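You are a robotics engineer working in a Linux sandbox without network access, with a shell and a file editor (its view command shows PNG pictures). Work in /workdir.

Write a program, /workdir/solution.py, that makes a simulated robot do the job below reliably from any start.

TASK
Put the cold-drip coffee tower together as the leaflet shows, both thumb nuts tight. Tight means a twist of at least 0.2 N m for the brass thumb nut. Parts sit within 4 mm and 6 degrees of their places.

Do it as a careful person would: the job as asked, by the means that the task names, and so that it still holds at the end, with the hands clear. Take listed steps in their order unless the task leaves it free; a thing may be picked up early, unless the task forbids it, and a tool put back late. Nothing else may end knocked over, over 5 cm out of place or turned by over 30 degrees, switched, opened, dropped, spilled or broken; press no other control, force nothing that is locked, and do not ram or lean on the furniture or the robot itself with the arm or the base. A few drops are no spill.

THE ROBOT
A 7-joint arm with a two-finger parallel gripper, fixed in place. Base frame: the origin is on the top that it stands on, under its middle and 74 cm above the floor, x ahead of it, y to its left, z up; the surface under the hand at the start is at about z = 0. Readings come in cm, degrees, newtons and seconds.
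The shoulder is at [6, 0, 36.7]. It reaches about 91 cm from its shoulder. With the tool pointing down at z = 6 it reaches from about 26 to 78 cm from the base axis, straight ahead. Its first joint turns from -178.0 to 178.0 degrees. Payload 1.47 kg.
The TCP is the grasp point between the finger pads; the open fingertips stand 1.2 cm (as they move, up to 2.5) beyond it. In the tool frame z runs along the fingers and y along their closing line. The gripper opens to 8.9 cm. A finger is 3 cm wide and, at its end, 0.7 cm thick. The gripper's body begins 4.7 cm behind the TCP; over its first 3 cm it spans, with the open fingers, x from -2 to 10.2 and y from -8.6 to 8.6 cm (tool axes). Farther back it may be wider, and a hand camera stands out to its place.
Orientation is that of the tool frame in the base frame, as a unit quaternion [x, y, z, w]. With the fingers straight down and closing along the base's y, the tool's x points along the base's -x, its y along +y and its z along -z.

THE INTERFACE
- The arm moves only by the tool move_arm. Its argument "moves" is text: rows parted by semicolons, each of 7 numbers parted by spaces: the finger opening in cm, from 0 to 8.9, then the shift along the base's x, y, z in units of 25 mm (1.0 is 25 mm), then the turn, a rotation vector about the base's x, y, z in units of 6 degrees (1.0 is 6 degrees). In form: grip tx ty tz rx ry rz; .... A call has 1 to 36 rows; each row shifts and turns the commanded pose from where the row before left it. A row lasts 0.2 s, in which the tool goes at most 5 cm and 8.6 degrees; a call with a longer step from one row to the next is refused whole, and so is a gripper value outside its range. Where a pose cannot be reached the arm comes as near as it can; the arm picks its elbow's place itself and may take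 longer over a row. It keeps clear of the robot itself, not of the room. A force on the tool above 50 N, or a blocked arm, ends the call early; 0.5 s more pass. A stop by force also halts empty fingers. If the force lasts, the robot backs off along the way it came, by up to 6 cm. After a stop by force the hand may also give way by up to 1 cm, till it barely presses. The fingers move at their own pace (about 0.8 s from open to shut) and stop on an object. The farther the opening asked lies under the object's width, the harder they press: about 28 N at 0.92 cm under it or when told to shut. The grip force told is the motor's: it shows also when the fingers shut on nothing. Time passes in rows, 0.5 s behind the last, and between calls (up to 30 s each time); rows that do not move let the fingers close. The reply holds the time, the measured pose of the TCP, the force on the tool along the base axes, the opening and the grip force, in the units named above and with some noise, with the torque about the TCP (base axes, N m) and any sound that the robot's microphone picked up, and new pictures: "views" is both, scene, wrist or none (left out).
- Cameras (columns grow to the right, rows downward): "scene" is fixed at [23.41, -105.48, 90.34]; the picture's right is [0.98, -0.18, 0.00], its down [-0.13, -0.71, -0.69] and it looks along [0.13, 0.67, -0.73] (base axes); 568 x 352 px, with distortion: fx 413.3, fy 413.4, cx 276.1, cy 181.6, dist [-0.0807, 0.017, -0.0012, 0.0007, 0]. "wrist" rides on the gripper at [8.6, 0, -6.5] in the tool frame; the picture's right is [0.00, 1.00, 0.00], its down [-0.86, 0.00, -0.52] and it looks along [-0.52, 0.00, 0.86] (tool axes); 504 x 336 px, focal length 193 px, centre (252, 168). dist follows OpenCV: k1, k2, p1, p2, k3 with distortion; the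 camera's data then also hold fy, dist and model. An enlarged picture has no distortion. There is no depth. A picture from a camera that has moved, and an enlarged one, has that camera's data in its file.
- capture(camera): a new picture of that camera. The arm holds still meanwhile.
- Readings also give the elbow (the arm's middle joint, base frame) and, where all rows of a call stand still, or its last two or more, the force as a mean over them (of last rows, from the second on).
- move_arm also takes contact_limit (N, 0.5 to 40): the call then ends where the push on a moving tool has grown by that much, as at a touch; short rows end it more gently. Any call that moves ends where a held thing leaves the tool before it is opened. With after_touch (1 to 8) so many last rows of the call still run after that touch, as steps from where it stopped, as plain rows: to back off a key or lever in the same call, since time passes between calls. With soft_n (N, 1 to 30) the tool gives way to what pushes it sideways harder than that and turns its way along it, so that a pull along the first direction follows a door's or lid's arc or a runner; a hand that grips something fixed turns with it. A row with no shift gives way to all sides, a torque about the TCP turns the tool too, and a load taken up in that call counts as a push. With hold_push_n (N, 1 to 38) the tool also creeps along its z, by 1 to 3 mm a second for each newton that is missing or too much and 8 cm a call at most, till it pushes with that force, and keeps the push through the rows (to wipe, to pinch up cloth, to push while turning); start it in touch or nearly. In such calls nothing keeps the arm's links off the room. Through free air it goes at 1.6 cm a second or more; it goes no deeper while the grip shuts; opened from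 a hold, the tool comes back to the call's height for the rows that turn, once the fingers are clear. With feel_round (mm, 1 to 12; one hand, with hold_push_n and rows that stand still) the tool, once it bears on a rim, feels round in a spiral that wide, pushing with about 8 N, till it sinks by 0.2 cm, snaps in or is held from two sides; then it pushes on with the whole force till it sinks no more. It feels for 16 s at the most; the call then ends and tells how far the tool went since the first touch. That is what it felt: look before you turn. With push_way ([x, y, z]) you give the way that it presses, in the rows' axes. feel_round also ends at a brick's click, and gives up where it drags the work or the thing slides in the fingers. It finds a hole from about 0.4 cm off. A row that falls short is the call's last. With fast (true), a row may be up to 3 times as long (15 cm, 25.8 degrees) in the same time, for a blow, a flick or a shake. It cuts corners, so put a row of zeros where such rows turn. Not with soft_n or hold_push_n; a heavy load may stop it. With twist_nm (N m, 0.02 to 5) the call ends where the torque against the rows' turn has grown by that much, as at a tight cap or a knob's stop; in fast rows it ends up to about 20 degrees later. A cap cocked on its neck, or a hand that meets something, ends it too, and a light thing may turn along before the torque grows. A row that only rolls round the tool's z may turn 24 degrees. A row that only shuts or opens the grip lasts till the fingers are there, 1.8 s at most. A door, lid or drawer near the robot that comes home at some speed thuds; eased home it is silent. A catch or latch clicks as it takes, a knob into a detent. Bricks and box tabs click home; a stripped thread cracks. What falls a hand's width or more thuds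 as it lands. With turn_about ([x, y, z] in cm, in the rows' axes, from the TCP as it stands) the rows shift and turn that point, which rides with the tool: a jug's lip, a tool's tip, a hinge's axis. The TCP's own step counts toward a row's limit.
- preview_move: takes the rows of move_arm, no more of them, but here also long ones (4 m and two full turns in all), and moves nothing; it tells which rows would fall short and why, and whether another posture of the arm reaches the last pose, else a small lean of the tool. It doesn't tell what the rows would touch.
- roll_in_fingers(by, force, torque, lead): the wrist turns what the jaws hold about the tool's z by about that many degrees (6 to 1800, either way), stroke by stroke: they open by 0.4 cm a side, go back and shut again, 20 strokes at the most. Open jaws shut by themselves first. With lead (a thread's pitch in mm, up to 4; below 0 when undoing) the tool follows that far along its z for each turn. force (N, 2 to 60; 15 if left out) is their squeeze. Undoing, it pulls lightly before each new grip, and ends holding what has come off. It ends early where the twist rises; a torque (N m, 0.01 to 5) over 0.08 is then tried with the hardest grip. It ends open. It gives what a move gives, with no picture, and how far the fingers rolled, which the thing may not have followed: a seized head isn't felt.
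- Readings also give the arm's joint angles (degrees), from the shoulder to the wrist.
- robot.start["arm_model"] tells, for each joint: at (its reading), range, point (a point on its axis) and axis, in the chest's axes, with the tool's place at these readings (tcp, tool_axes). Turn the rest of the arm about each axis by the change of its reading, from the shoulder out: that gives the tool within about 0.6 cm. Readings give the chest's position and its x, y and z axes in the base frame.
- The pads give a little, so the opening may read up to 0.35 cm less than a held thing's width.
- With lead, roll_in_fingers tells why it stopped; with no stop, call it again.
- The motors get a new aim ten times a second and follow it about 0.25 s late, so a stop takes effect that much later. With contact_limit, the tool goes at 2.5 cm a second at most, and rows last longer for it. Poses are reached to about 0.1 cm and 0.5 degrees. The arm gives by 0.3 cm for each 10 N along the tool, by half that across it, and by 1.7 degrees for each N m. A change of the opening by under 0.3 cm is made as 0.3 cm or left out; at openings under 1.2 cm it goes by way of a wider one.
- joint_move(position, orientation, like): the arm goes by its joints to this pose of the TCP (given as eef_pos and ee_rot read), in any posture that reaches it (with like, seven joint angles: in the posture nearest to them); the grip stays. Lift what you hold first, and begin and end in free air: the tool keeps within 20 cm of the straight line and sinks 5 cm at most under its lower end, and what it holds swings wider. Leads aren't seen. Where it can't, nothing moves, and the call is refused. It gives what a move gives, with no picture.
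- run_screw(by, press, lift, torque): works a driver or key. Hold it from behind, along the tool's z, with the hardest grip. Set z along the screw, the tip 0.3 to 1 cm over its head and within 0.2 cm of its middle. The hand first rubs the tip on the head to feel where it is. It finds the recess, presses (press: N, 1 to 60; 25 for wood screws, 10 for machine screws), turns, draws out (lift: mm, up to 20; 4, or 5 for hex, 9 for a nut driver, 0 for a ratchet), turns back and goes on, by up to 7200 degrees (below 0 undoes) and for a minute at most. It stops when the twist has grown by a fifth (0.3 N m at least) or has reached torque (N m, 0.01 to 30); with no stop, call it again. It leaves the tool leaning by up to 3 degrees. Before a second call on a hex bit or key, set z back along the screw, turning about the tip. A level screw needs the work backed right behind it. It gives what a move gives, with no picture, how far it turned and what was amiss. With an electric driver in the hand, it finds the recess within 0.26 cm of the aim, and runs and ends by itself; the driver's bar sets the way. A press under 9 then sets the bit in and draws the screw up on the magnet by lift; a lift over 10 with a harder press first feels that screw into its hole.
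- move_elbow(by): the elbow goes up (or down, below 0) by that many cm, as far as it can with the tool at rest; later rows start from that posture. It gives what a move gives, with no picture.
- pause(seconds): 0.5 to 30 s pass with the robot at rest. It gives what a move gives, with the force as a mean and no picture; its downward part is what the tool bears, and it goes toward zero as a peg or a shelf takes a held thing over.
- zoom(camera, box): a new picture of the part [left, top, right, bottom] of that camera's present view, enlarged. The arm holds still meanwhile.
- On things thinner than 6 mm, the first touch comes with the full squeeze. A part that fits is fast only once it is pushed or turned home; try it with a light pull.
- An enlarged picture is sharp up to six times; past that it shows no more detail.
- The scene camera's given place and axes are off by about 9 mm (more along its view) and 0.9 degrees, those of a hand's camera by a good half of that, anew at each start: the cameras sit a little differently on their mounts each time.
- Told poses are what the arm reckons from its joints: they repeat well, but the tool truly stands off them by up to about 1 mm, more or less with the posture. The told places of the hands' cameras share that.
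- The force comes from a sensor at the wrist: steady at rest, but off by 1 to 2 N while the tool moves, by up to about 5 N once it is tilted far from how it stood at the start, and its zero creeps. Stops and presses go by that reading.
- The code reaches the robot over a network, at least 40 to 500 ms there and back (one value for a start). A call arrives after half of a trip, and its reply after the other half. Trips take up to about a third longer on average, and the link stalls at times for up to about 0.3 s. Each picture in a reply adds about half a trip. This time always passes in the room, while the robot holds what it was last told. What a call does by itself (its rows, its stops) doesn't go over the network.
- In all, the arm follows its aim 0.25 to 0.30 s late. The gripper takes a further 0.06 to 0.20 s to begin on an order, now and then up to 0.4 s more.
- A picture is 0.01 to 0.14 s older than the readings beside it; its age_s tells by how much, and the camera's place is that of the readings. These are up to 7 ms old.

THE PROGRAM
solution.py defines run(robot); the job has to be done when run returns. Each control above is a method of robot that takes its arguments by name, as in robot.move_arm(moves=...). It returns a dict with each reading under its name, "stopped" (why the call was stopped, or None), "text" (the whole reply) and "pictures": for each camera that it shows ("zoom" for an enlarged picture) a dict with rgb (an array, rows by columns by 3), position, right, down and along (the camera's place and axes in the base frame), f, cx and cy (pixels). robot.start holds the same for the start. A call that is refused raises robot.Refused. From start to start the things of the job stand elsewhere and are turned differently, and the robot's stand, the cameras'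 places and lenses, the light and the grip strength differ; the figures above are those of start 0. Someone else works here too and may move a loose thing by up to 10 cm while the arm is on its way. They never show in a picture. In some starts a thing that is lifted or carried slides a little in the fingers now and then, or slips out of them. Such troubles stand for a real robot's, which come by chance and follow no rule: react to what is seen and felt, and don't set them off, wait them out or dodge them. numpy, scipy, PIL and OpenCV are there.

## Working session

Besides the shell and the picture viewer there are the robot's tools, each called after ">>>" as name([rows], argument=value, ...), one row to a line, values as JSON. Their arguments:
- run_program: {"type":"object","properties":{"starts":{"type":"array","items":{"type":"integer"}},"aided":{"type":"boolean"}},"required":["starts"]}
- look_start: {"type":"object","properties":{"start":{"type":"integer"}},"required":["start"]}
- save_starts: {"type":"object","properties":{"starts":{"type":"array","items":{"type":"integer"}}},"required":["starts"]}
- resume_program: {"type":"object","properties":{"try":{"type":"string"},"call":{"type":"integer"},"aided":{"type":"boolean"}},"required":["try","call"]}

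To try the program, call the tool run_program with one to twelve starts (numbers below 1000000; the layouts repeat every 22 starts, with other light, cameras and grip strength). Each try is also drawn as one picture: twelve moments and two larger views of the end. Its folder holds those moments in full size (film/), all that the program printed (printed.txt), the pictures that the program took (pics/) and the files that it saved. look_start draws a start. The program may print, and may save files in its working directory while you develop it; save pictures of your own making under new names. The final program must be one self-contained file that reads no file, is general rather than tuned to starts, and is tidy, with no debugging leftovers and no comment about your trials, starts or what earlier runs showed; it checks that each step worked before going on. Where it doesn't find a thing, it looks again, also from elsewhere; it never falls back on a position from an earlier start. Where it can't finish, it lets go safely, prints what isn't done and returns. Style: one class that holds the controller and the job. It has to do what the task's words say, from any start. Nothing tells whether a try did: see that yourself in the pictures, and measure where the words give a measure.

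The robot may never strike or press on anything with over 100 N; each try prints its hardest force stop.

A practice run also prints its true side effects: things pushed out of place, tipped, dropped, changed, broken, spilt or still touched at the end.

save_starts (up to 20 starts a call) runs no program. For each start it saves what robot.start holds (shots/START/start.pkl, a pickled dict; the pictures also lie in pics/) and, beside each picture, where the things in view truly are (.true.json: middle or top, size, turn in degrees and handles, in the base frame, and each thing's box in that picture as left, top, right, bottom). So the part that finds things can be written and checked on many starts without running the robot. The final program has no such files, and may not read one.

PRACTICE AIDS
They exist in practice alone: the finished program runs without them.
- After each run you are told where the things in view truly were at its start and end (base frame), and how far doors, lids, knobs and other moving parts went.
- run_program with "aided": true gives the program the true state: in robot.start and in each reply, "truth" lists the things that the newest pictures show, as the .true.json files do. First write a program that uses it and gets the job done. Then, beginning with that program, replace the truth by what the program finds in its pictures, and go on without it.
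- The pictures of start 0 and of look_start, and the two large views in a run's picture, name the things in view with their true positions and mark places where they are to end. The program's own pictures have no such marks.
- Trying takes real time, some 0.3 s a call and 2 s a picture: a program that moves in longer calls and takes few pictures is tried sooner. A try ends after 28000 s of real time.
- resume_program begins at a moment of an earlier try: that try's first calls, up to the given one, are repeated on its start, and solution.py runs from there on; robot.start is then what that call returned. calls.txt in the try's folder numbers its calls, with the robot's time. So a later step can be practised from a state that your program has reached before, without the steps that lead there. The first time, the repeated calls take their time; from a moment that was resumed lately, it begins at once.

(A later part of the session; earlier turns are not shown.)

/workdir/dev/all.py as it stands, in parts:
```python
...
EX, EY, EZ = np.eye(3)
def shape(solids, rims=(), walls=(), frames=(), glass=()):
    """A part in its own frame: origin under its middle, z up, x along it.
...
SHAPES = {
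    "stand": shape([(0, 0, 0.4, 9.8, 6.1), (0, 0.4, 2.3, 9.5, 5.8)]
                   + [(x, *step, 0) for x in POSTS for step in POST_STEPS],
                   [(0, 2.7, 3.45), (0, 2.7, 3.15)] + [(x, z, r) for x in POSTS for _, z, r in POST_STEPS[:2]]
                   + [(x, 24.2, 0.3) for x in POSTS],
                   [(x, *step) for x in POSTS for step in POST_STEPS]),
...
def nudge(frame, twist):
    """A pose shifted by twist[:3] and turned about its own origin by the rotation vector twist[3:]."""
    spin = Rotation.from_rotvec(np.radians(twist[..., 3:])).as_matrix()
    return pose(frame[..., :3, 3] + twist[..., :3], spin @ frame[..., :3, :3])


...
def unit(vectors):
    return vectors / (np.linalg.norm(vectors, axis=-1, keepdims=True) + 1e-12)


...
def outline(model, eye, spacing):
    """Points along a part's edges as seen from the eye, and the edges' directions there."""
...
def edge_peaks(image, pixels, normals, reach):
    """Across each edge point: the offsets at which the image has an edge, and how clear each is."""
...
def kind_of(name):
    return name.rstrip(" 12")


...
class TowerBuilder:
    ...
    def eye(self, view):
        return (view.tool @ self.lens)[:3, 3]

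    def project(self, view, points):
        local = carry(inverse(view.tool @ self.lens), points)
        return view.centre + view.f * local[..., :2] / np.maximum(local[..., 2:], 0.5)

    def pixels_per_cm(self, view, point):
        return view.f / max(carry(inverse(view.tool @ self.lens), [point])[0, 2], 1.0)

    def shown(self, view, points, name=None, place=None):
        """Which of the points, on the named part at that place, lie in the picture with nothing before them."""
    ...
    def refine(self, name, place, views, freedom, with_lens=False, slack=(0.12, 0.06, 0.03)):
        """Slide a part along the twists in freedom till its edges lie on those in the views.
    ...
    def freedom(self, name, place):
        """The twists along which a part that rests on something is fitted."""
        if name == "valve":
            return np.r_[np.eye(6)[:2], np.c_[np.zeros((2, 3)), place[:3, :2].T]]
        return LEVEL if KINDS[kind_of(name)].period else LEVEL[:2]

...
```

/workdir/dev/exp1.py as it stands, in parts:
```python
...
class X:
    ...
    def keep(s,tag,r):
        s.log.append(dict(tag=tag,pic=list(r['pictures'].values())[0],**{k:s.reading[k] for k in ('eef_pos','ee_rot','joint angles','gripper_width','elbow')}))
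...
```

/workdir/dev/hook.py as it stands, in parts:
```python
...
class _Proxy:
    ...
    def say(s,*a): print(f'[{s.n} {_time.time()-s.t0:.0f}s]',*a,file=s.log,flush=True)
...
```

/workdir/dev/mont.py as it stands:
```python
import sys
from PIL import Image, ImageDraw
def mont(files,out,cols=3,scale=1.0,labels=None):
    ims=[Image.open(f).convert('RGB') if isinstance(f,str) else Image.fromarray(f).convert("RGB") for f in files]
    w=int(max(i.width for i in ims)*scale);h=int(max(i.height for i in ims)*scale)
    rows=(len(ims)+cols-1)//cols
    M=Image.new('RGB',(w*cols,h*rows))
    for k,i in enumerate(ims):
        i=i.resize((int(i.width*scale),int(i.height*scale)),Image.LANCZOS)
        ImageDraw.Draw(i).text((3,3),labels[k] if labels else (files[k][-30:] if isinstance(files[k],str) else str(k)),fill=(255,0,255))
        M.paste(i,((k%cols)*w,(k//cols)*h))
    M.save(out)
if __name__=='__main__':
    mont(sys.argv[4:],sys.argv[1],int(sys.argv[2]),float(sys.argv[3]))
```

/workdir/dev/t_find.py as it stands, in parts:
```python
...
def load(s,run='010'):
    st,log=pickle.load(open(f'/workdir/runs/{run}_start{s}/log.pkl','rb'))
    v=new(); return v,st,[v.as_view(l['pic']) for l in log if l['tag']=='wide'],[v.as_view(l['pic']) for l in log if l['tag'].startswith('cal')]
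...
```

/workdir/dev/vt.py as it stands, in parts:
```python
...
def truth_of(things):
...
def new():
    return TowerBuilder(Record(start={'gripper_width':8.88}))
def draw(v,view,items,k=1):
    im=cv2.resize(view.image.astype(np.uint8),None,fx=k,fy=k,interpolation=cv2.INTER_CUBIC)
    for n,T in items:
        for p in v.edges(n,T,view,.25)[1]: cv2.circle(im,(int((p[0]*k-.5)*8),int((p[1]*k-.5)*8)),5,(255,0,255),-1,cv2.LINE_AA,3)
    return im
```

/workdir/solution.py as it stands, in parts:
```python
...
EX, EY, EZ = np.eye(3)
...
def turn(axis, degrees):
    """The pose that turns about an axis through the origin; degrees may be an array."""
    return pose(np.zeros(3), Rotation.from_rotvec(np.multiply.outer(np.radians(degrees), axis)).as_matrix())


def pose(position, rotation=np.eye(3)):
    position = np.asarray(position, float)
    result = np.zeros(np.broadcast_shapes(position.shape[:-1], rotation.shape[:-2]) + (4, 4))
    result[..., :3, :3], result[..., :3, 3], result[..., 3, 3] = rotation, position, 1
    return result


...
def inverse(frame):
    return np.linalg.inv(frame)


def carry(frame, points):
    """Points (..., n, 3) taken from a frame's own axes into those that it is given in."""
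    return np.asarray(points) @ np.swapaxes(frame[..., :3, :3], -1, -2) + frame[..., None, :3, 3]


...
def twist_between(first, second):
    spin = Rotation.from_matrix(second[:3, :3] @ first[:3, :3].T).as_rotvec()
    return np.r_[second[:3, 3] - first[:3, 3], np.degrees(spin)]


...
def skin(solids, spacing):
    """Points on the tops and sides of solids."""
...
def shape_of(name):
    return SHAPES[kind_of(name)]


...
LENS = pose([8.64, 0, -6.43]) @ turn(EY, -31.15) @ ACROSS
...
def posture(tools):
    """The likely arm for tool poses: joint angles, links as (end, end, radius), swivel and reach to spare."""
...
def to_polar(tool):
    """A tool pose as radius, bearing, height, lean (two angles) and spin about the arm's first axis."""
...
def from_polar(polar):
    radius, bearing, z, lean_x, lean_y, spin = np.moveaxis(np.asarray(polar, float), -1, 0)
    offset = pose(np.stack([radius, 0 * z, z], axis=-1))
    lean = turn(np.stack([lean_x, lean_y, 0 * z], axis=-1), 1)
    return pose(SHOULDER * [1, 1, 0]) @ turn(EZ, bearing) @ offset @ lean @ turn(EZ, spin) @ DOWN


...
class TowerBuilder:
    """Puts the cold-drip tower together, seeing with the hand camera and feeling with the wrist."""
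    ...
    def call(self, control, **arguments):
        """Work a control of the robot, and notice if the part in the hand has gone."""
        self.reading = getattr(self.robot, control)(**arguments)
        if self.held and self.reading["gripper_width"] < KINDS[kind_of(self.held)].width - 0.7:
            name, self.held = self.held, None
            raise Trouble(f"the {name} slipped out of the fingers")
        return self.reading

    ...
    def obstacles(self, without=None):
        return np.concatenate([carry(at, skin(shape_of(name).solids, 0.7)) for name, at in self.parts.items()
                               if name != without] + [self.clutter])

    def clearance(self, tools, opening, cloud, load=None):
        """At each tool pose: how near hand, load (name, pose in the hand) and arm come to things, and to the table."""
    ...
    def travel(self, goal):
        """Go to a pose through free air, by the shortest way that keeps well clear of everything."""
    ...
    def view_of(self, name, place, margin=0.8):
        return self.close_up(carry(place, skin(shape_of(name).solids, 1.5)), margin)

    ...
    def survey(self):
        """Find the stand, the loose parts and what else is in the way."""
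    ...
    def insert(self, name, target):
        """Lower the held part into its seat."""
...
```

View /workdir/v/a.png

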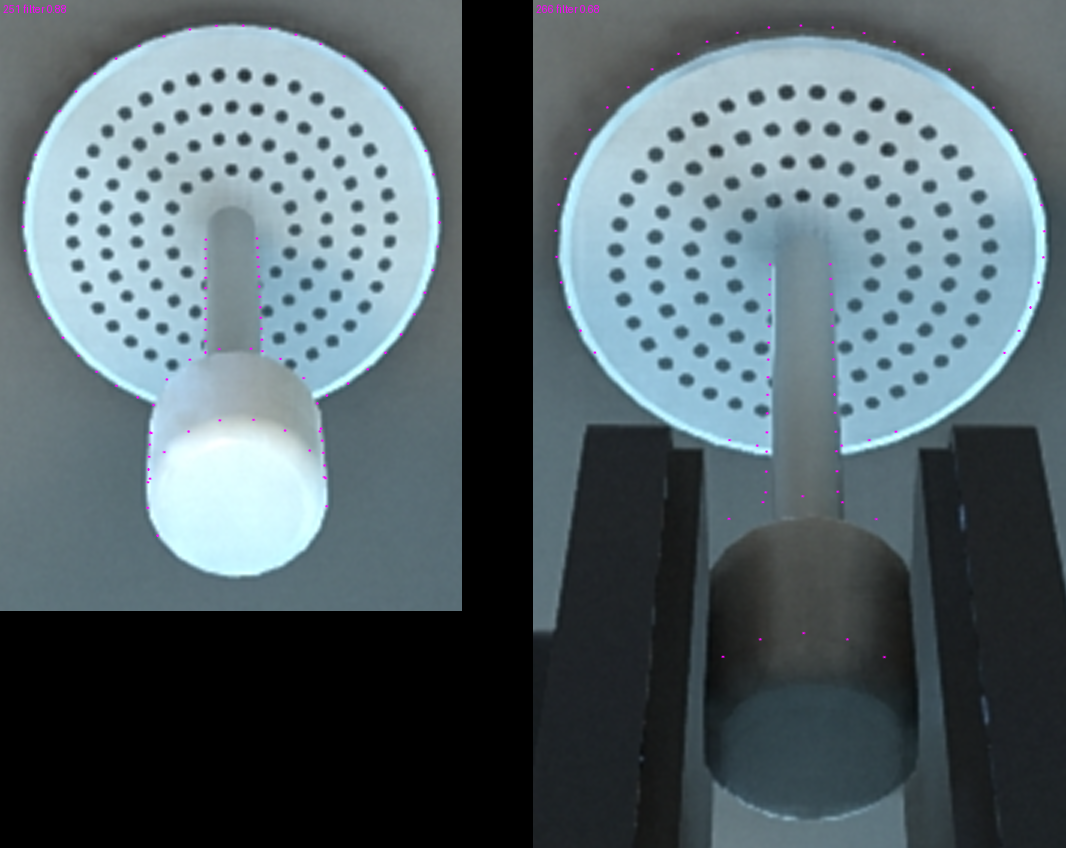

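```bash
cd /workdir && cat dev/build.py && cat > dev/build.py <<'E'
import sys
ORDER=('geo','hand','job','c_head','c_motion','c_vision','c_find','c_look','c_plan','c_job')
s=''.join(open(f'/workdir/src/{n}.py').read() for n in ORDER)
if sys.argv[1:]!=['final']:
    s+='\n'+open('/workdir/dev/hook.py').read()
    for f in sys.argv[1:]: s+='\n'+open(f).read()
open('/workdir/solution.py','w').write(s)
E
cat > dev/x_dims.py <<'E'
def _build(s):
    s.survey(); out=[]
    for n,T in list(s.parts.items()):
        if n in('nut 2',): continue
        m=shape_of(n); top=carry(T,skin(m.solids,1.)); c=top.mean(0); c[2]=top[:,2].max()
        r,b=to_polar(pose(c))[:2]
        if r>70 or r<27: continue
        for spin,up,lean in ((0,3.5,0),(100,9,0),(-100,4.5,0),(0,5,25),(-60,12,20),(60,14,-25)):
            tool=from_polar([r,b,c[2],0,0,spin])@turn(EY,-lean)@pose([0,0,-up])
            g,h=s.clearance(tool[None],8.9,s.obstacles())
            if min(g[0],h[0])<1.2 or posture(tool).spare<1: continue
            try: s.travel(tool)
            except Trouble: continue
            s.call('pause',seconds=.8); w=s.view_of(n,T,1.2); w.image=w.image.astype(np.uint8); out.append((n,w))
            s.robot.say(n,spin,up,lean)
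    _pk.dump(out,open('dims.pkl','wb'))
TowerBuilder.build=_build
E
python3 dev/build.py dev/x_dims.py
python3 - <<'E'
import sys; sys.path.insert(0,'/workdir/dev')
from vt import *
for s in (0,1,2,3,9,12):
    st=pickle.load(open(f'/workdir/shots/{s}/start.pkl','rb')); p=st['pictures']['wrist']
    tool=pose(st['eef_pos'],Rotation.from_quat(st['ee_rot']).as_matrix())
    cam=pose(p['position'],np.c_[p['right'],p['down'],p['along']])
    print(s,np.round(twist_between(LENS,inverse(tool)@cam),2),p['f'],p['cx'],p['cy'],p.get('dist'))
E
```

```text
import sys
ORDER=('geo','hand','job','c_head','c_motion','c_vision','c_find','c_look','c_plan','c_job')
src=''.join(open(f'/workdir/src/{n}.py').read() for n in ORDER)
if 'final' not in sys.argv: src+='\n\n'+open('/workdir/dev/hook.py').read()
compile(src,'solution.py','exec'); open('/workdir/solution.py','w').write(src); print(src.count('\n'),'lines')
0 [ 0.01  0.04 -0.01  0.02 -0.04 -0.03] 192.8 252.0 168.0 None
1 [ 0.06  0.03 -0.03  0.05 -0.05  0.03] 192.8 252.0 168.0 None
2 [-0.02 -0.04 -0.02  0.04 -0.02 -0.02] 192.8 252.0 168.0 None
3 [ 0.03  0.03  0.01 -0.04  0.12  0.03] 192.8 252.0 168.0 None
9 [-0.03  0.03 -0.01 -0.05  0.   -0.05] 192.8 252.0 168.0 None
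12 [-0.05 -0.03  0.01  0.1  -0.02 -0.01] 192.8 252.0 168.0 None
```

>>> run_program(starts=[2,6,11,12], aided=true)

```text
start 2: the program ran to its end; ended at 417 s after 261 calls; force stops 0; side effects: none; picture: runs/013_start2/film.png
truly, at the start (base frame, cm): coffee tower stand middle [24.4, -37.9, 12.1], turned 87.0 degrees; clear beaker middle [36.2, -53.9, 3.4], turned -82.0 degrees; dark shelf middle [24.9, -60.3, 0.7], turned -85.0 degrees; amber grounds cup middle [37.3, -67.0, 3.7], turned 143.0 degrees; coffee filter middle [27.3, -79.0, 3.0], turned 153.0 degrees; pale shelf middle [31.0, -16.1, 0.7], turned 93.0 degrees; blue water tank middle [9.5, -38.0, 4.6], turned -91.0 degrees; wooden tank lid middle [40.8, -4.1, 1.0], turned 76.0 degrees; brass drip valve middle [11.5, -27.5, 0.7], turned 125.0 degrees; brass thumb nut middle [37.9, -33.4, 0.8], turned -13.0 degrees; brass thumb nut middle [35.8, 5.1, 0.8], turned -21.0 degrees; wooden valve holder middle [39.5, -12.0, 2.0], turned 95.0 degrees
truly, at the end (base frame, cm): coffee tower stand middle [24.4, -37.9, 12.1], turned 87.0 degrees; clear beaker middle [36.2, -53.9, 3.4], turned -82.0 degrees; dark shelf middle [24.9, -60.3, 0.7], turned -85.0 degrees; amber grounds cup middle [37.3, -67.0, 3.7], turned 143.0 degrees; coffee filter middle [27.3, -79.0, 3.0], turned 153.0 degrees; pale shelf middle [31.0, -16.1, 0.7], turned 93.0 degrees; blue water tank middle [9.5, -38.0, 4.6], turned -91.0 degrees; wooden tank lid middle [40.8, -4.1, 1.0], turned 76.0 degrees; brass drip valve middle [11.5, -27.5, 0.7], turned 125.0 degrees; brass thumb nut middle [37.9, -33.4, 0.8], turned -13.0 degrees; brass thumb nut middle [35.8, 5.1, 0.8], turned -21.0 degrees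; wooden valve holder middle [39.5, -12.0, 2.0], turned 95.0 degrees

start 6: the program ran to its end; ended at 419 s after 245 calls; force stops 0; side effects: none; picture: runs/013_start6/film.png
truly, at the start (base frame, cm): coffee tower stand middle [39.2, -6.0, 12.1], turned 135.0 degrees; clear beaker middle [55.1, -13.4, 3.4], turned -49.0 degrees; dark shelf middle [55.0, -33.2, 0.7], turned -54.0 degrees; amber grounds cup middle [66.0, -22.1, 3.7], turned -108.0 degrees; coffee filter middle [63.7, -6.8, 3.0], turned 19.0 degrees; pale shelf middle [25.9, 12.7, 0.7], turned 105.0 degrees; blue water tank middle [27.6, 32.2, 4.6], turned -47.0 degrees; wooden tank lid middle [16.0, 25.6, 1.0], turned -17.0 degrees; brass drip valve middle [25.6, -15.3, 0.7], turned 10.0 degrees; brass thumb nut middle [53.4, -0.3, 0.8], turned 18.0 degrees; brass thumb nut middle [36.9, 16.7, 0.8], turned -26.0 degrees; wooden valve holder middle [32.9, 23.0, 2.0], turned 140.0 degrees; tall bamboo post middle [-1.4, 37.5, 9.4], turned 140.0 degrees; red strainer middle [7.4, 44.2, 2.5], turned 135.0 degrees
truly, at the end (base frame, cm): coffee tower stand middle [39.2, -6.0, 12.1], turned 135.0 degrees; clear beaker middle [55.1, -13.4, 3.4], turned -49.0 degrees; dark shelf middle [55.0, -33.2, 0.7], turned -54.0 degrees; amber grounds cup middle [66.0, -22.1, 3.7], turned -108.0 degrees; coffee filter middle [63.7, -6.8, 3.0], turned 19.0 degrees; pale shelf middle [25.9, 12.7, 0.7], turned 105.0 degrees; blue water tank middle [27.6, 32.2, 4.6], turned -47.0 degrees; wooden tank lid middle [21.2, 33.1, 1.0], turned -6.0 degrees; brass drip valve middle [25.6, -15.3, 0.7], turned 10.0 degrees; brass thumb nut middle [53.4, -0.3, 0.8], turned 18.0 degrees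; brass thumb nut middle [36.9, 16.7, 0.8], turned -26.0 degrees; wooden valve holder middle [32.9, 23.0, 2.0], turned 140.0 degrees; red strainer middle [7.4, 44.2, 2.5], turned 135.0 degrees; tall bamboo post middle [-1.4, 37.5, 9.4], turned 140.0 degrees; short bamboo post middle [-7.8, 41.0, 5.1], turned 132.0 degrees

start 11: the program ran to its end; ended at 330 s after 217 calls; force stops 0; side effects: none; picture: runs/013_start11/film.png
truly, at the start (base frame, cm): coffee tower stand middle [46.9, 13.2, 12.1], turned -103.0 degrees; clear beaker middle [51.1, 32.0, 3.4], turned 126.0 degrees; dark shelf middle [76.1, 22.4, 0.7], turned 169.0 degrees; amber grounds cup middle [73.8, 35.2, 3.7], turned -39.0 degrees; coffee filter middle [54.3, 42.8, 3.0], turned -157.0 degrees; pale shelf middle [24.3, 17.0, 0.7], turned -179.0 degrees; blue water tank middle [34.1, 33.7, 4.6], turned -169.0 degrees; wooden tank lid middle [10.0, 27.7, 1.0], turned 86.0 degrees; brass drip valve middle [31.6, 43.0, 0.7], turned 65.0 degrees; brass thumb nut middle [47.7, 41.0, 0.8], turned 92.0 degrees; brass thumb nut middle [41.6, 31.0, 0.8], turned 23.0 degrees; wooden valve holder middle [22.0, 39.5, 2.0], turned -175.0 degrees
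truly, at the end (base frame, cm): coffee tower stand middle [46.9, 13.2, 12.1], turned -103.0 degrees; clear beaker middle [51.1, 32.0, 3.4], turned 126.0 degrees; dark shelf middle [76.1, 22.4, 0.7], turned 169.0 degrees; amber grounds cup middle [73.8, 35.2, 3.7], turned -39.0 degrees; coffee filter middle [54.3, 42.8, 3.0], turned -157.0 degrees; pale shelf middle [24.3, 17.0, 0.7], turned -179.0 degrees; blue water tank middle [34.1, 33.7, 4.6], turned -169.0 degrees; wooden tank lid middle [10.0, 27.7, 1.0], turned 86.0 degrees; brass drip valve middle [31.6, 43.0, 0.7], turned 65.0 degrees; brass thumb nut middle [47.7, 41.0, 0.8], turned 92.0 degrees; brass thumb nut middle [41.6, 31.0, 0.8], turned 23.0 degrees; wooden valve holder middle [22.0, 39.5, 2.0], turned -175.0 degrees

start 12: the program ran to its end; ended at 385 s after 257 calls; force stops 0; side effects: none; picture: runs/013_start12/film.png
truly, at the start (base frame, cm): coffee tower stand middle [10.4, -28.1, 12.1], turned 6.0 degrees; clear beaker middle [37.0, -28.5, 3.4], turned -97.0 degrees; dark shelf middle [14.5, -58.4, 0.7], turned 71.0 degrees; amber grounds cup middle [18.3, -42.6, 3.7], turned -176.0 degrees; coffee filter middle [27.8, -52.3, 3.0], turned 62.0 degrees; pale shelf middle [26.5, -21.4, 0.7], turned -91.0 degrees; blue water tank middle [31.0, -6.5, 4.6], turned -91.0 degrees; wooden tank lid middle [27.4, 10.2, 1.0], turned -151.0 degrees; brass drip valve middle [35.6, -14.7, 0.7], turned 70.0 degrees; brass thumb nut middle [34.3, -20.9, 0.8], turned -37.0 degrees; brass thumb nut middle [33.8, -40.5, 0.8], turned -78.0 degrees
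truly, at the end (base frame, cm): coffee tower stand middle [10.4, -28.1, 12.1], turned 6.0 degrees; clear beaker middle [37.0, -28.5, 3.4], turned -97.0 degrees; dark shelf middle [14.5, -58.4, 0.7], turned 71.0 degrees; amber grounds cup middle [18.3, -42.6, 3.7], turned -176.0 degrees; coffee filter middle [31.9, -57.0, 3.0], turned 60.0 degrees; pale shelf middle [26.5, -21.4, 0.7], turned -91.0 degrees; blue water tank middle [31.0, -6.5, 4.6], turned -91.0 degrees; wooden tank lid middle [27.4, 10.2, 1.0], turned -151.0 degrees; brass drip valve middle [35.6, -14.7, 0.7], turned 70.0 degrees; brass thumb nut middle [34.3, -20.9, 0.8], turned -37.0 degrees; brass thumb nut middle [33.8, -40.5, 0.8], turned -78.0 degrees; wooden valve holder middle [39.5, -2.0, 2.0], turned 95.0 degrees
```

```bash
cd /workdir && grep -h survey runs/013_*/log.txt; cat > dev/dims.py <<'E'
import sys; sys.path.insert(0,'/workdir/dev')
from vt import *
def load(run):
    v=new(); tr,st,sv=pickle.load(open(f'/workdir/runs/{run}/survey.pkl','rb')); v.__dict__.update(st); v.truth=truth_of(tr)
    v.dims=pickle.load(open(f'/workdir/runs/{run}/dims.pkl','rb'))
    for n,w in v.dims: w.image=w.image.astype(np.float32)
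    for w in sv: w.image=w.image.astype(np.float32)
    v.sv=sv
    return v
def show(v,n,idx,k=2.0,over=True):
    ws=[w for m,w in v.dims if m==n]
    T,q=v.refine(n,v.parts[n],ws,v.freedom(n,v.parts[n])); ims=[]
    for i in idx:
        w=ws[i%len(ws)]; im=draw(v,w,[(n,T)] if over else [],k)
        p=v.project(w,carry(T,skin(shape_of(n).solids,1.)))*k
        a0=np.clip(p.min(0)-15,0,None).astype(int); a1=(p.max(0)+15).astype(int); ims.append(im[a0[1]:a1[1],a0[0]:a1[0]])
    return ims
def out(ims,cols):
    H=max(i.shape[0] for i in ims); W=max(i.shape[1] for i in ims)
    mont([np.pad(i,((0,H-i.shape[0]),(0,W-i.shape[1]),(0,0))) for i in ims],'/workdir/v/a.png',cols,1)
if __name__=='__main__':
    v=load(sys.argv[1]); ims=[]
    for a in sys.argv[4:]:
        n,*idx=a.split(':'); ims+=show(v,n,list(map(int,idx)),float(sys.argv[3]))
    out(ims,int(sys.argv[2]))
E
rm -f v/a.png; python3 dev/dims.py 013_start6 3 2 beaker:0:3 cup:0:3 tank:0:3
```

```text
[65 97s] survey lens [-0.76 -0.05 -0.06 0.22 0.14 -0.16] missing set() clutter 300
[65 100s] survey lens [-0.22 -0.11 -0.93 -0.08 0.24 -0.05] missing set() clutter 472
[65 103s] survey lens [-0.38 -0.10 -0.16 -0.07 -0.43 0.24] missing set() clutter 334
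[65 104s] survey lens [-0.32 -0.50 0.89 -0.15 -0.25 0.10] missing set() clutter 249
```

View /workdir/v/a.png

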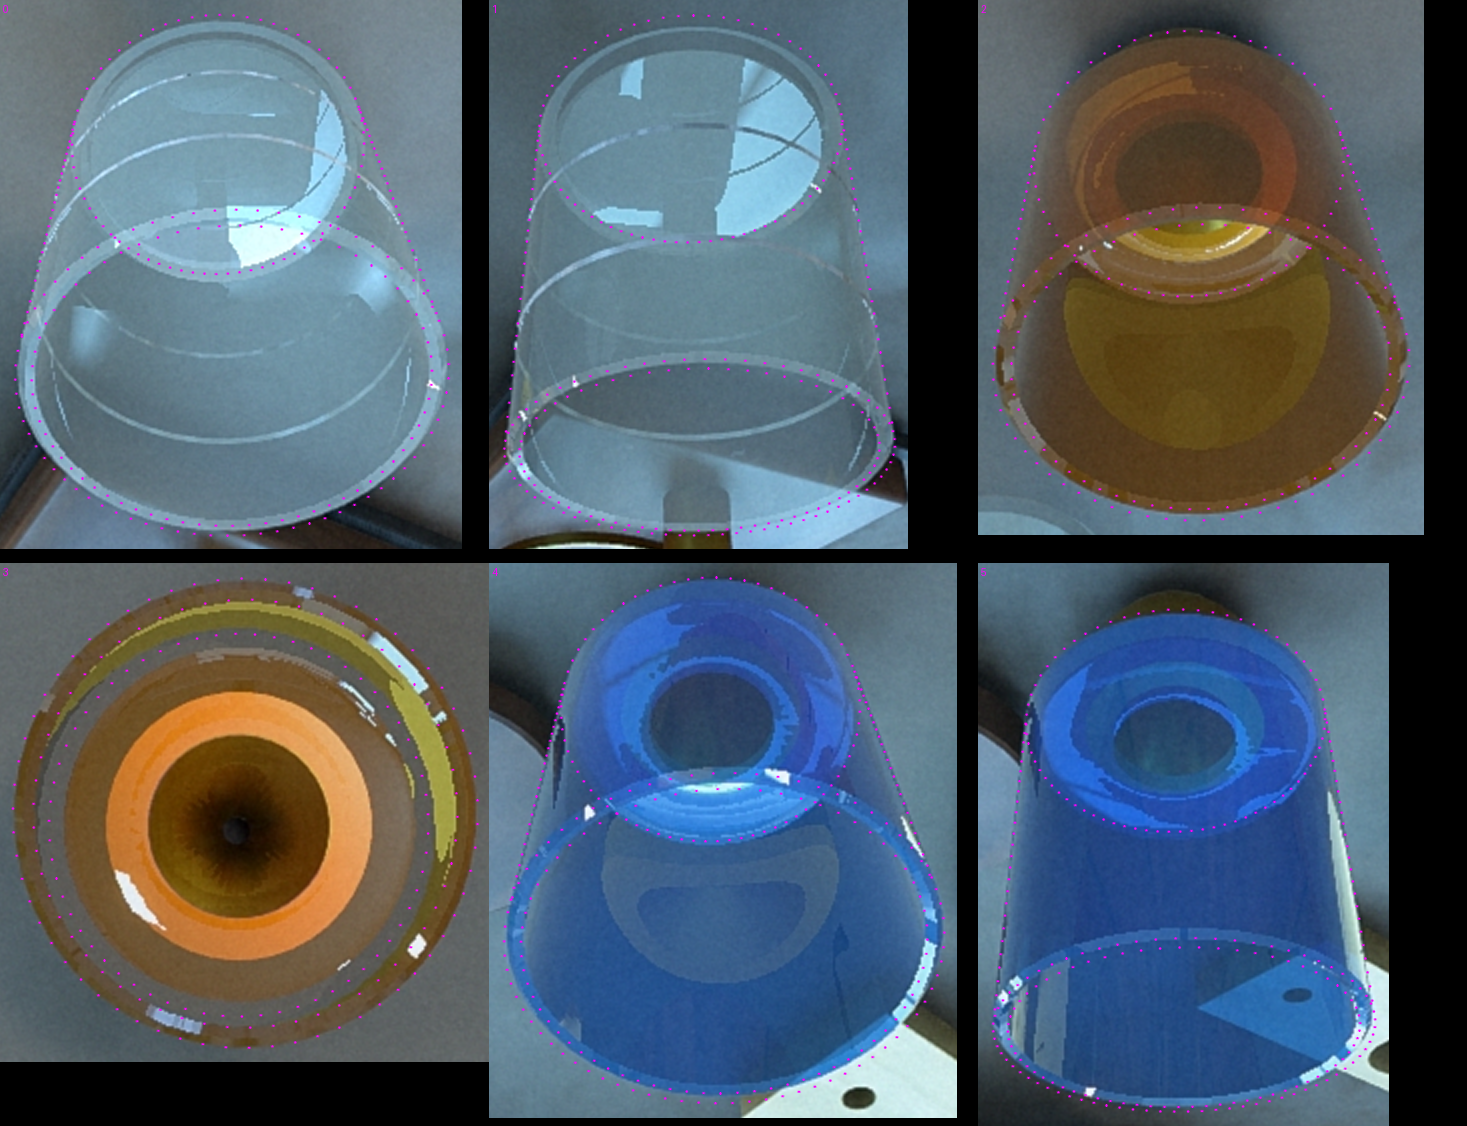

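```bash
cd /workdir && cat > dev/bundle.py <<'E'
import sys; sys.path.insert(0,'/workdir/dev')
from dims import *
import scipy.sparse as sp, scipy.sparse.linalg as spl, copy
def feats(model,eye):
    """per feature: key, points, ways, {param: direction}"""
    for i,r in enumerate(model.rims):
        p,w=outline(Record(rims=[r],walls=[],frames=[]),eye,.2); rad=unit((p-[r[0],0,0])*[1,1,0])
        d={('rims',i,1):np.tile(EZ,(len(p),1)),('rims',i,2):rad}
        if r[0]: d[('rims',i,0)]=np.tile(EX,(len(p),1))
        yield p,w,d
    for i,r in enumerate(model.walls):
        if np.hypot(eye[0]-r[0],eye[1])>2*r[3]:
            p,w=outline(Record(rims=[],walls=[r],frames=[]),eye,.2); d={('walls',i,3):unit((p-[r[0],0,0])*[1,1,0])}
            if r[0]: d[('walls',i,0)]=np.tile(EX,(len(p),1))
            yield p,w,d
    for i,r in enumerate(model.frames):
        p,w=outline(Record(rims=[],walls=[],frames=[r]),eye,.3)
        yield p,w,{('frames',i,0):np.tile(EZ,(len(p),1)),('frames',i,1):np.sign(p[:,:1])*EX*(np.abs(w[:,1:2])>.5),('frames',i,2):np.sign(p[:,1:2])*EY*(np.abs(w[:,:1])>.5)}
def bundle(vs,slacks,fixed=(),sv=(.05,.06),shape_sd=.08,names=None):
    S0=copy.deepcopy(SHAPES)
    for v in vs:
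        for n,w in v.dims: w.off=getattr(w,'off',np.zeros(6))
    for width in slacks:
        idx={}; terms=[]
        I=lambda k: idx.setdefault(k,len(idx))
        for a,v in enumerate(vs):
            for b,(n,w) in enumerate(v.dims):
                if names and kind_of(n) not in names: continue
                T=v.parts[n]; eye=v.eye(w); fr=v.freedom(n,T)
                for p,way,d in feats(shape_of(n),carry(inverse(T),[eye])[0]):
                    P=carry(T,p); keep=v.shown(w,P,n,T)
                    if keep.sum()<3: continue
                    P=P[keep]; px=v.project(w,P); tg=unit(v.project(w,P+.01*way[keep]@T[:3,:3].T)-px); nm=tg[:,::-1]*[1,-1]
                    spread=np.maximum(width*w.f/carry(inverse(w.tool@v.lens),P)[:,2],.6)
                    offs,clear=edge_peaks(w.image,px,nm,np.ceil(2.5*spread.max()))
                    pull=np.stack([((v.project(w,P+.01*ax)-px)*nm).sum(1)/.01 for ax in np.eye(3)],1)
                    ax=w.tool[:3,:3]
                    cols=[np.c_[pull,np.radians(np.cross(P-T[:3,3],pull))]@fr.T, -pull@ax,-np.radians(np.cross(P-eye,pull))@ax, -pull,-np.radians(np.cross(P-w.tool[:3,3],pull))]
                    ids=[I(('pose',a,n,k)) for k in range(len(fr))]+[I(('lens',a,k)) for k in range(6)]+[I(('view',a,b,k)) for k in range(6)]
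                    for key,dirs in d.items():
                        cols.append((pull*(dirs[keep]@T[:3,:3].T)).sum(1)[:,None]); ids.append(I(('shape',kind_of(n))+key))
                    terms.append((np.array(ids),np.hstack(cols)/spread[:,None],offs/spread[:,None],clear,(kind_of(n),)+list(d)[0][:2]))
        N=len(idx); prior=np.full(N,.01); cur=np.zeros(N); sig=(.012/width)**2*8
        for k,i in idx.items():
            if k[0]=='view': prior[i]=sig/sv[k[3]>2]**2; cur[i]=vs[k[1]].dims[k[2]][1].off[k[3]]
            if k[0]=='shape':
                prior[i]=sig/(.001 if k[1:] in fixed else shape_sd)**2; cur[i]=getattr(SHAPES[k[1]],k[2])[k[3]][k[4]]-getattr(S0[k[1]],k[2])[k[3]][k[4]]
        ch=np.zeros(N)
        for _ in range(6):
            A=np.diag(prior); B=-prior*cur; stat={}
            for ids,sl,offs,clear,key in terms:
                votes=clear*np.exp(-.5*(offs-(sl@ch[ids])[:,None])**2); mass=votes.sum(1); wt=mass/(mass+.15)
                A[np.ix_(ids,ids)]+=sl.T@(sl*wt[:,None]); B[ids]+=sl.T@(wt*(votes*offs).sum(1)/(mass+1e-9))
                stat.setdefault(key,[]).append(np.minimum(2*votes.max(1),1))
            ch=np.linalg.solve(A,B)
        g=lambda *k,n=6: np.array([ch[idx[k+(j,)]] if k+(j,) in idx else 0 for j in range(n)])
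        for a,v in enumerate(vs):
            v.lens=nudge(v.lens,g('lens',a))
            for n,T in v.parts.items():
                fr=v.freedom(n,T); v.parts[n]=nudge(T,g('pose',a,n,n=len(fr))@fr)
            for b,(n,w) in enumerate(v.dims): w.off=w.off+g('view',a,b); w.tool=nudge(w.tool,g('view',a,b))
        for k,i in idx.items():
            if k[0]=='shape':
                L=getattr(SHAPES[k[1]],k[2]); t=list(L[k[3]]); t[k[4]]+=ch[i]; L[k[3]]=tuple(t)
    for v in vs: print('lens',np.round(twist_between(LENS,v.lens),2),'view rms',np.round(np.std([w.off for n,w in v.dims],axis=0),3))
    for n,m in SHAPES.items():
        if names and n not in names: continue
        print(n,' '.join(f"{f[0]}{i}({' '.join(f'{x:.2f}' for x in r)})q{np.concatenate(stat.get((n,f,i),[[0]])).mean():.1f}" for f in('rims','walls','frames') for i,r in enumerate(getattr(m,f))))
def loadall():
    vs=[load(f'013_start{s}') for s in (2,6,11,12)]
    for v,gone in zip(vs,(None,'lid',None,'filter')): v.dims=[(n,w) for n,w in v.dims if n!=gone]
    return vs
if __name__=='__main__':
    vs=loadall()
    for v in vs: print('lens0',np.round(twist_between(LENS,v.lens),2))
    bundle(vs,(.15,.1,.07,.05,.03,.02,.02),fixed={('beaker','rims',0,1),('cup','rims',0,1),('tank','rims',0,1)})
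    for v in vs: print({n:np.round(twist_between(v.truth[n],T)[:2],2).tolist() for n,T in v.parts.items() if n in v.truth and 'nut' not in n})
    pickle.dump((SHAPES,[(v.lens,v.parts,[w.tool for n,w in v.dims]) for v in vs]),open('/tmp/bundle.pkl','wb'))
E
time python3 dev/bundle.py
```

```text
lens0 [-0.38 -0.1  -0.16 -0.07 -0.43  0.24]
lens0 [-0.32 -0.5   0.89 -0.15 -0.25  0.1 ]
lens0 [-0.76 -0.05 -0.06  0.22  0.14 -0.16]
lens0 [-0.22 -0.11 -0.93 -0.08  0.24 -0.05]
lens [-0.52 -0.07  0.02 -0.04 -0.34  0.32] view rms [0.04  0.034 0.11  0.022 0.028 0.014]
lens [-0.43 -0.51  1.   -0.2  -0.18  0.11] view rms [0.046 0.048 0.134 0.039 0.038 0.007]
lens [-0.91 -0.03  0.12  0.22  0.24 -0.03] view rms [0.05  0.046 0.113 0.037 0.028 0.006]
lens [-0.37 -0.13 -0.79 -0.11  0.4  -0.18] view rms [0.034 0.045 0.086 0.02  0.035 0.012]
stand r0(0.00 2.82 3.44)q1.0 r1(0.00 2.76 3.17)q0.9 r2(-6.75 11.41 0.95)q1.0 r3(-6.73 21.37 0.60)q0.8 r4(6.76 11.38 0.94)q0.9 r5(6.74 21.36 0.60)q0.8 r6(-6.79 24.14 0.34)q0.0 r7(6.75 24.10 0.30)q0.0 w0(-6.80 2.30 11.40 0.91)q0.0 w1(-6.74 11.40 21.40 0.63)q1.0 w2(-6.80 21.40 24.20 0.34)q0.0 w3(6.80 2.30 11.40 0.90)q0.0 w4(6.74 11.40 21.40 0.62)q1.0 w5(6.81 21.40 24.20 0.32)q0.0
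beaker r0(0.00 6.80 2.82)q0.9 r1(0.00 6.80 2.82)q0.9 r2(0.00 0.75 2.66)q0.7 w0(0.00 0.00 6.80 2.82)q0.8
dark shelf r0(0.00 1.35 1.84)q0.0 r1(-6.73 1.36 0.71)q0.0 r2(6.74 1.35 0.70)q0.0 f0(1.33 8.61 2.75)q0.0 f1(0.00 8.70 2.74)q0.9
cup r0(0.00 7.40 2.35)q0.8 r1(0.00 7.40 2.35)q0.8 r2(0.00 2.80 2.44)q0.6 w0(0.00 2.60 7.40 2.46)q0.8
filter r0(0.00 0.27 2.02)q1.0 r1(0.00 5.80 0.69)q0.8 r2(0.00 4.64 0.70)q1.0 w0(0.00 0.20 4.50 0.24)q0.9 w1(0.00 4.50 5.80 0.65)q0.0
pale shelf r0(0.00 1.37 1.83)q1.0 r1(-6.72 1.38 0.45)q1.0 r2(6.72 1.36 0.44)q0.0 f0(1.36 8.61 2.77)q0.9 f1(-0.03 8.75 2.75)q0.9
nut r0(0.00 1.60 0.42)q1.0 r1(0.00 1.54 1.26)q0.0 r2(0.00 0.53 1.32)q0.8 w0(0.00 0.50 1.55 1.23)q0.0
tank r0(0.00 9.20 2.72)q0.9 r1(0.00 9.20 2.72)q0.9 r2(0.00 2.82 2.79)q0.6 w0(0.00 2.60 9.20 2.83)q0.9
lid r0(0.00 1.83 2.83)q0.0 r1(0.00 0.67 2.85)q0.9 r2(0.00 1.83 0.46)q0.0 r3(0.00 1.75 0.40)q0.0 w0(0.00 0.70 1.80 2.82)q0.0
valve r0(0.00 7.19 1.06)q0.0 r1(0.00 8.71 1.07)q0.8 w0(0.00 0.70 7.10 0.14)q0.0 w1(0.00 7.10 8.70 1.00)q0.0
holder r0(0.00 3.94 0.37)q0.0 f0(3.96 2.57 2.57)q1.0 f1(0.49 2.63 2.61)q0.9
{'stand': [-0.01, -0.07], 'beaker': [-0.01, -0.08], 'cup': [-0.02, -0.07], 'dark shelf': [0.05, -0.18], 'filter': [-0.01, -0.11], 'holder': [-0.01, -0.06], 'lid': [0.03, -0.06], 'pale shelf': [0.05, -0.07], 'tank': [0.04, -0.15], 'valve': [-0.1, -0.1]}
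{'stand': [0.09, -0.04], 'beaker': [0.16, -0.04], 'cup': [0.04, 0.06], 'dark shelf': [0.03, 0.03], 'filter': [0.1, -0.06], 'holder': [0.04, -0.03], 'lid': [0.1, -0.03], 'pale shelf': [0.11, -0.03], 'tank': [0.08, 0.02], 'valve': [-0.21, -0.04]}
{'stand': [-0.08, 0.02], 'beaker': [0.01, 0.06], 'cup': [-0.07, 0.12], 'dark shelf': [-0.03, 0.16], 'filter': [-0.12, 0.05], 'holder': [-0.11, 0.06], 'lid': [-0.08, 0.04], 'pale shelf': [0.0, 0.04], 'tank': [0.01, 0.1], 'valve': [-0.16, 0.09]}
{'stand': [0.05, 0.08], 'beaker': [0.1, -0.06], 'cup': [0.0, 0.02], 'dark shelf': [0.15, 0.17], 'filter': [-0.0, 0.02], 'lid': [0.06, -0.0], 'pale shelf': [-0.01, 0.02], 'tank': [0.05, -0.03], 'valve': [-0.08, 0.02]}
real	0m24.423s
user	0m23.805s
sys	0m0.767s
```

```bash
cd /workdir && cat > /tmp/a.py <<'E'
import sys; sys.path.insert(0,'/workdir/dev')
from bundle import *
vs=loadall(); S,st=pickle.load(open('/tmp/bundle.pkl','rb'))
for v,(lens,parts,tools) in list(zip(vs,st))[:2]:
    for (n,w),t in zip(v.dims,tools):
        o=twist_between(w.tool,t); pl=to_polar(w.tool)
        print(f'{n:11s}',np.round(pl).astype(int),'f',round(w.f),'d',round(w.f/v.pixels_per_cm(w,v.parts[n][:3,3])),'tool',np.round(w.tool[:3,:3].T@o[:3],2),'z',round(o[2],2))
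E
python3 /tmp/a.py | head -75
```

```text
stand       [ 42 -64  28   0   0   0] f 263 d 34 tool [ 0.02  0.01 -0.05] z 0.05
stand       [ 42 -64  33   0   0 100] f 364 d 38 tool [ 0.02 -0.02 -0.01] z 0.01
stand       [  42  -64   29    0    0 -100] f 352 d 34 tool [ 0.05  0.01 -0.01] z 0.01
stand       [ 44 -64  29   0  25   0] f 279 d 28 tool [ 0.03 -0.01 -0.03] z 0.01
stand       [ 44 -69  35  16  12 -55] f 337 d 35 tool [-0.01  0.02 -0.02] z 0.02
stand       [ 40 -72  37  23  -9  67] f 704 d 46 tool [ 0.02 -0.02  0.05] z -0.03
beaker      [ 62 -61  10   0   0   0] f 483 d 19 tool [-0.08  0.03 -0.03] z 0.03
beaker      [ 62 -61  16   0   0 100] f 648 d 23 tool [-0.14  0.02  0.08] z -0.08
beaker      [  62  -61   11    0    0 -100] f 514 d 20 tool [-0.07 -0.04  0.01] z -0.01
beaker      [ 64 -64  18  17  11 -57] f 648 d 24 tool [-0.08 -0.01  0.17] z -0.14
beaker      [ 59 -66  19  23 -11  65] f 900 d 29 tool [ 0.11  0.04 -0.24] z 0.26
dark shelf  [ 63 -73   5   0   0   0] f 231 d 14 tool [ 0.02 -0.   -0.08] z 0.08
dark shelf  [ 63 -73  10   0   0 100] f 426 d 19 tool [0. 0. 0.] z -0.0
dark shelf  [  63  -73    6    0    0 -100] f 318 d 15 tool [0. 0. 0.] z -0.0
dark shelf  [ 66 -76  13  17  11 -57] f 426 d 21 tool [0. 0. 0.] z -0.0
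dark shelf  [ 61 -77  14  22 -11  65] f 531 d 23 tool [ 0.03 -0.01 -0.01] z 0.02
holder      [ 36 -20   7   0   0   0] f 469 d 16 tool [ 0.01  0.01 -0.01] z 0.01
holder      [ 36 -20  13   0   0 100] f 648 d 21 tool [ 0.02 -0.04 -0.02] z 0.02
holder      [  36  -20    9    0    0 -100] f 483 d 17 tool [0.03 0.02 0.  ] z -0.0
holder      [ 38 -20   9   0  25   0] f 514 d 16 tool [ 0.02  0.01 -0.03] z 0.02
holder      [ 38 -25  15  16  12 -55] f 753 d 23 tool [ 0.03 -0.01  0.01] z -0.02
holder      [ 33 -29  17  23  -9  69] f 753 d 26 tool [ 0.02 -0.02  0.04] z -0.03
lid         [ 35  -7  11   0   0 100] f 736 d 19 tool [ 0.01 -0.01 -0.  ] z 0.0
lid         [  35   -7    6    0    0 -100] f 611 d 15 tool [-0. -0.  0.] z -0.0
lid         [37 -7  6  0 25  0] f 704 d 15 tool [0.01 0.01 0.01] z -0.01
lid         [ 37 -12  13  16  12 -55] f 900 d 21 tool [ 0.01 -0.01  0.01] z -0.02
lid         [ 33 -16  15  23  -9  69] f 900 d 24 tool [ 0.02 -0.    0.04] z -0.03
nut 1       [ 46 -46   5   0   0   0] f 852 d 14 tool [-0.02 -0.01 -0.02] z 0.02
nut 1       [ 46 -46  11   0   0 100] f 1117 d 19 tool [ 0.01 -0.   -0.  ] z 0.0
nut 1       [  46  -46    6    0    0 -100] f 900 d 15 tool [ 0.01 -0.02  0.  ] z -0.0
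nut 1       [ 48 -46   6   0  25   0] f 982 d 15 tool [-0.01  0.01 -0.01] z 0.02
nut 1       [ 48 -51  13  16  11 -56] f 1157 d 21 tool [ 0.02 -0.01  0.02] z -0.02
pale shelf  [ 30 -33   5   0   0   0] f 284 d 14 tool [ 0.03 -0.01 -0.08] z 0.08
pale shelf  [ 30 -33  10   0   0 100] f 300 d 19 tool [ 0.01 -0.02  0.02] z -0.02
pale shelf  [  30  -33    6    0    0 -100] f 277 d 15 tool [ 0.03  0.02 -0.06] z 0.06
pale shelf  [ 32 -39  13  16  12 -54] f 377 d 21 tool [ 0.01 -0.    0.02] z -0.03
pale shelf  [ 27 -44  14  24  -8  71] f 498 d 23 tool [-0.01  0.01  0.06] z -0.06
tank        [ 38 -85  13   0   0   0] f 491 d 21 tool [-0.05  0.02  0.09] z -0.09
tank        [ 38 -85  18   0   0 100] f 661 d 25 tool [-0.13  0.02  0.21] z -0.21
tank        [  38  -85   14    0    0 -100] f 522 d 22 tool [-0.08 -0.06  0.11] z -0.11
tank        [ 40 -85  14   0  25   0] f 456 d 19 tool [-0.04  0.01  0.03] z -0.01
tank        [ 41 -90  21  16  12 -55] f 648 d 26 tool [-0.07 -0.02  0.23] z -0.19
tank        [ 36 -93  22  24  -9  68] f 925 d 31 tool [ 0.24  0.05 -0.56] z 0.6
valve       [ 28 -76   6   0   0   1] f 623 d 14 tool [-0.02  0.   -0.01] z 0.01
valve       [ 28 -76  11   0   0 100] f 635 d 22 tool [ 0.01 -0.01 -0.  ] z 0.0
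valve       [  28  -76    7    0    0 -100] f 463 d 13 tool [-0.01  0.01 -0.  ] z 0.0
valve       [ 30 -76   7   0  25   0] f 648 d 14 tool [-0.02  0.01 -0.  ] z 0.01
valve       [ 30 -83  14  16  12 -53] f 623 d 17 tool [ 0.02 -0.01  0.01] z -0.02
valve       [ 25 -88  15  24  -8  72] f 852 d 24 tool [0.01 0.03 0.01] z 0.0
stand       [ 34 -10  28   0   0   0] f 253 d 33 tool [0.01 0.02 0.02] z -0.02
stand       [ 34 -10  33   0   0 100] f 341 d 37 tool [0.02 0.02 0.02] z -0.01
stand       [  34  -10   29    0    0 -100] f 318 d 34 tool [0.03 0.02 0.03] z -0.03
stand       [ 36 -10  29   0  25   0] f 270 d 27 tool [ 0.03 -0.    0.03] z -0.03
stand       [ 36 -16  35  16  12 -54] f 324 d 34 tool [0.02 0.02 0.03] z -0.03
stand       [ 31 -20  37  24  -9  69] f 675 d 45 tool [ 0.   -0.01  0.08] z -0.07
beaker      [ 51 -15  10   0   0   0] f 450 d 18 tool [-0.03  0.    0.02] z -0.02
beaker      [ 51 -15  16   0   0 100] f 623 d 23 tool [ 0.04  0.01 -0.32] z 0.32
beaker      [  51  -15   11    0    0 -100] f 476 d 19 tool [-0.17 -0.06  0.06] z -0.06
beaker      [ 53 -15  11   0  25   0] f 444 d 17 tool [-0.1  -0.    0.05] z 0.0
beaker      [ 53 -19  18  17  11 -56] f 623 d 24 tool [ 0.07  0.   -0.35] z 0.3
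beaker      [ 48 -21  19  23 -10  66] f 875 d 28 tool [ 0.09 -0.   -0.29] z 0.3
cup         [ 64 -20  11   0   0   0] f 498 d 18 tool [-0.03 -0.04  0.01] z -0.01
cup         [ 64 -20  16   0   0 100] f 704 d 23 tool [-0.   -0.01  0.15] z -0.15
cup         [  64  -20   12    0    0 -100] f 540 d 19 tool [-0.01 -0.02 -0.02] z 0.02
cup         [ 61 -25  20  23 -11  65] f 982 d 28 tool [-0.    0.04 -0.07] z 0.06
dark shelf  [ 59 -34   5   0   0   0] f 217 d 13 tool [ 0.02 -0.05  0.  ] z -0.0
dark shelf  [ 59 -34  10   0   0 100] f 381 d 18 tool [-0.03 -0.01 -0.01] z 0.01
dark shelf  [  59  -34    6    0    0 -100] f 303 d 14 tool [0.02 0.   0.01] z -0.01
dark shelf  [ 61 -37  13  17  11 -56] f 386 d 20 tool [-0. -0. -0.] z 0.0
dark shelf  [ 57 -39  14  23 -11  65] f 514 d 22 tool [-0.02 -0.03  0.04] z -0.04
filter      [58 -7 10  0  0  0] f 611 d 17 tool [ 0.01 -0.    0.  ] z -0.0
filter      [ 58  -7  15   0   0 100] f 875 d 22 tool [ 0.02 -0.01  0.03] z -0.03
filter      [  58   -7   11    0    0 -100] f 661 d 18 tool [0.05 0.02 0.03] z -0.03
filter      [ 61 -10  17  17  11 -57] f 830 d 23 tool [ 0.04 -0.02  0.04] z -0.05
filter      [ 56 -12  19  23 -11  65] f 1157 d 27 tool [ 0.01 -0.02  0.04] z -0.03
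```

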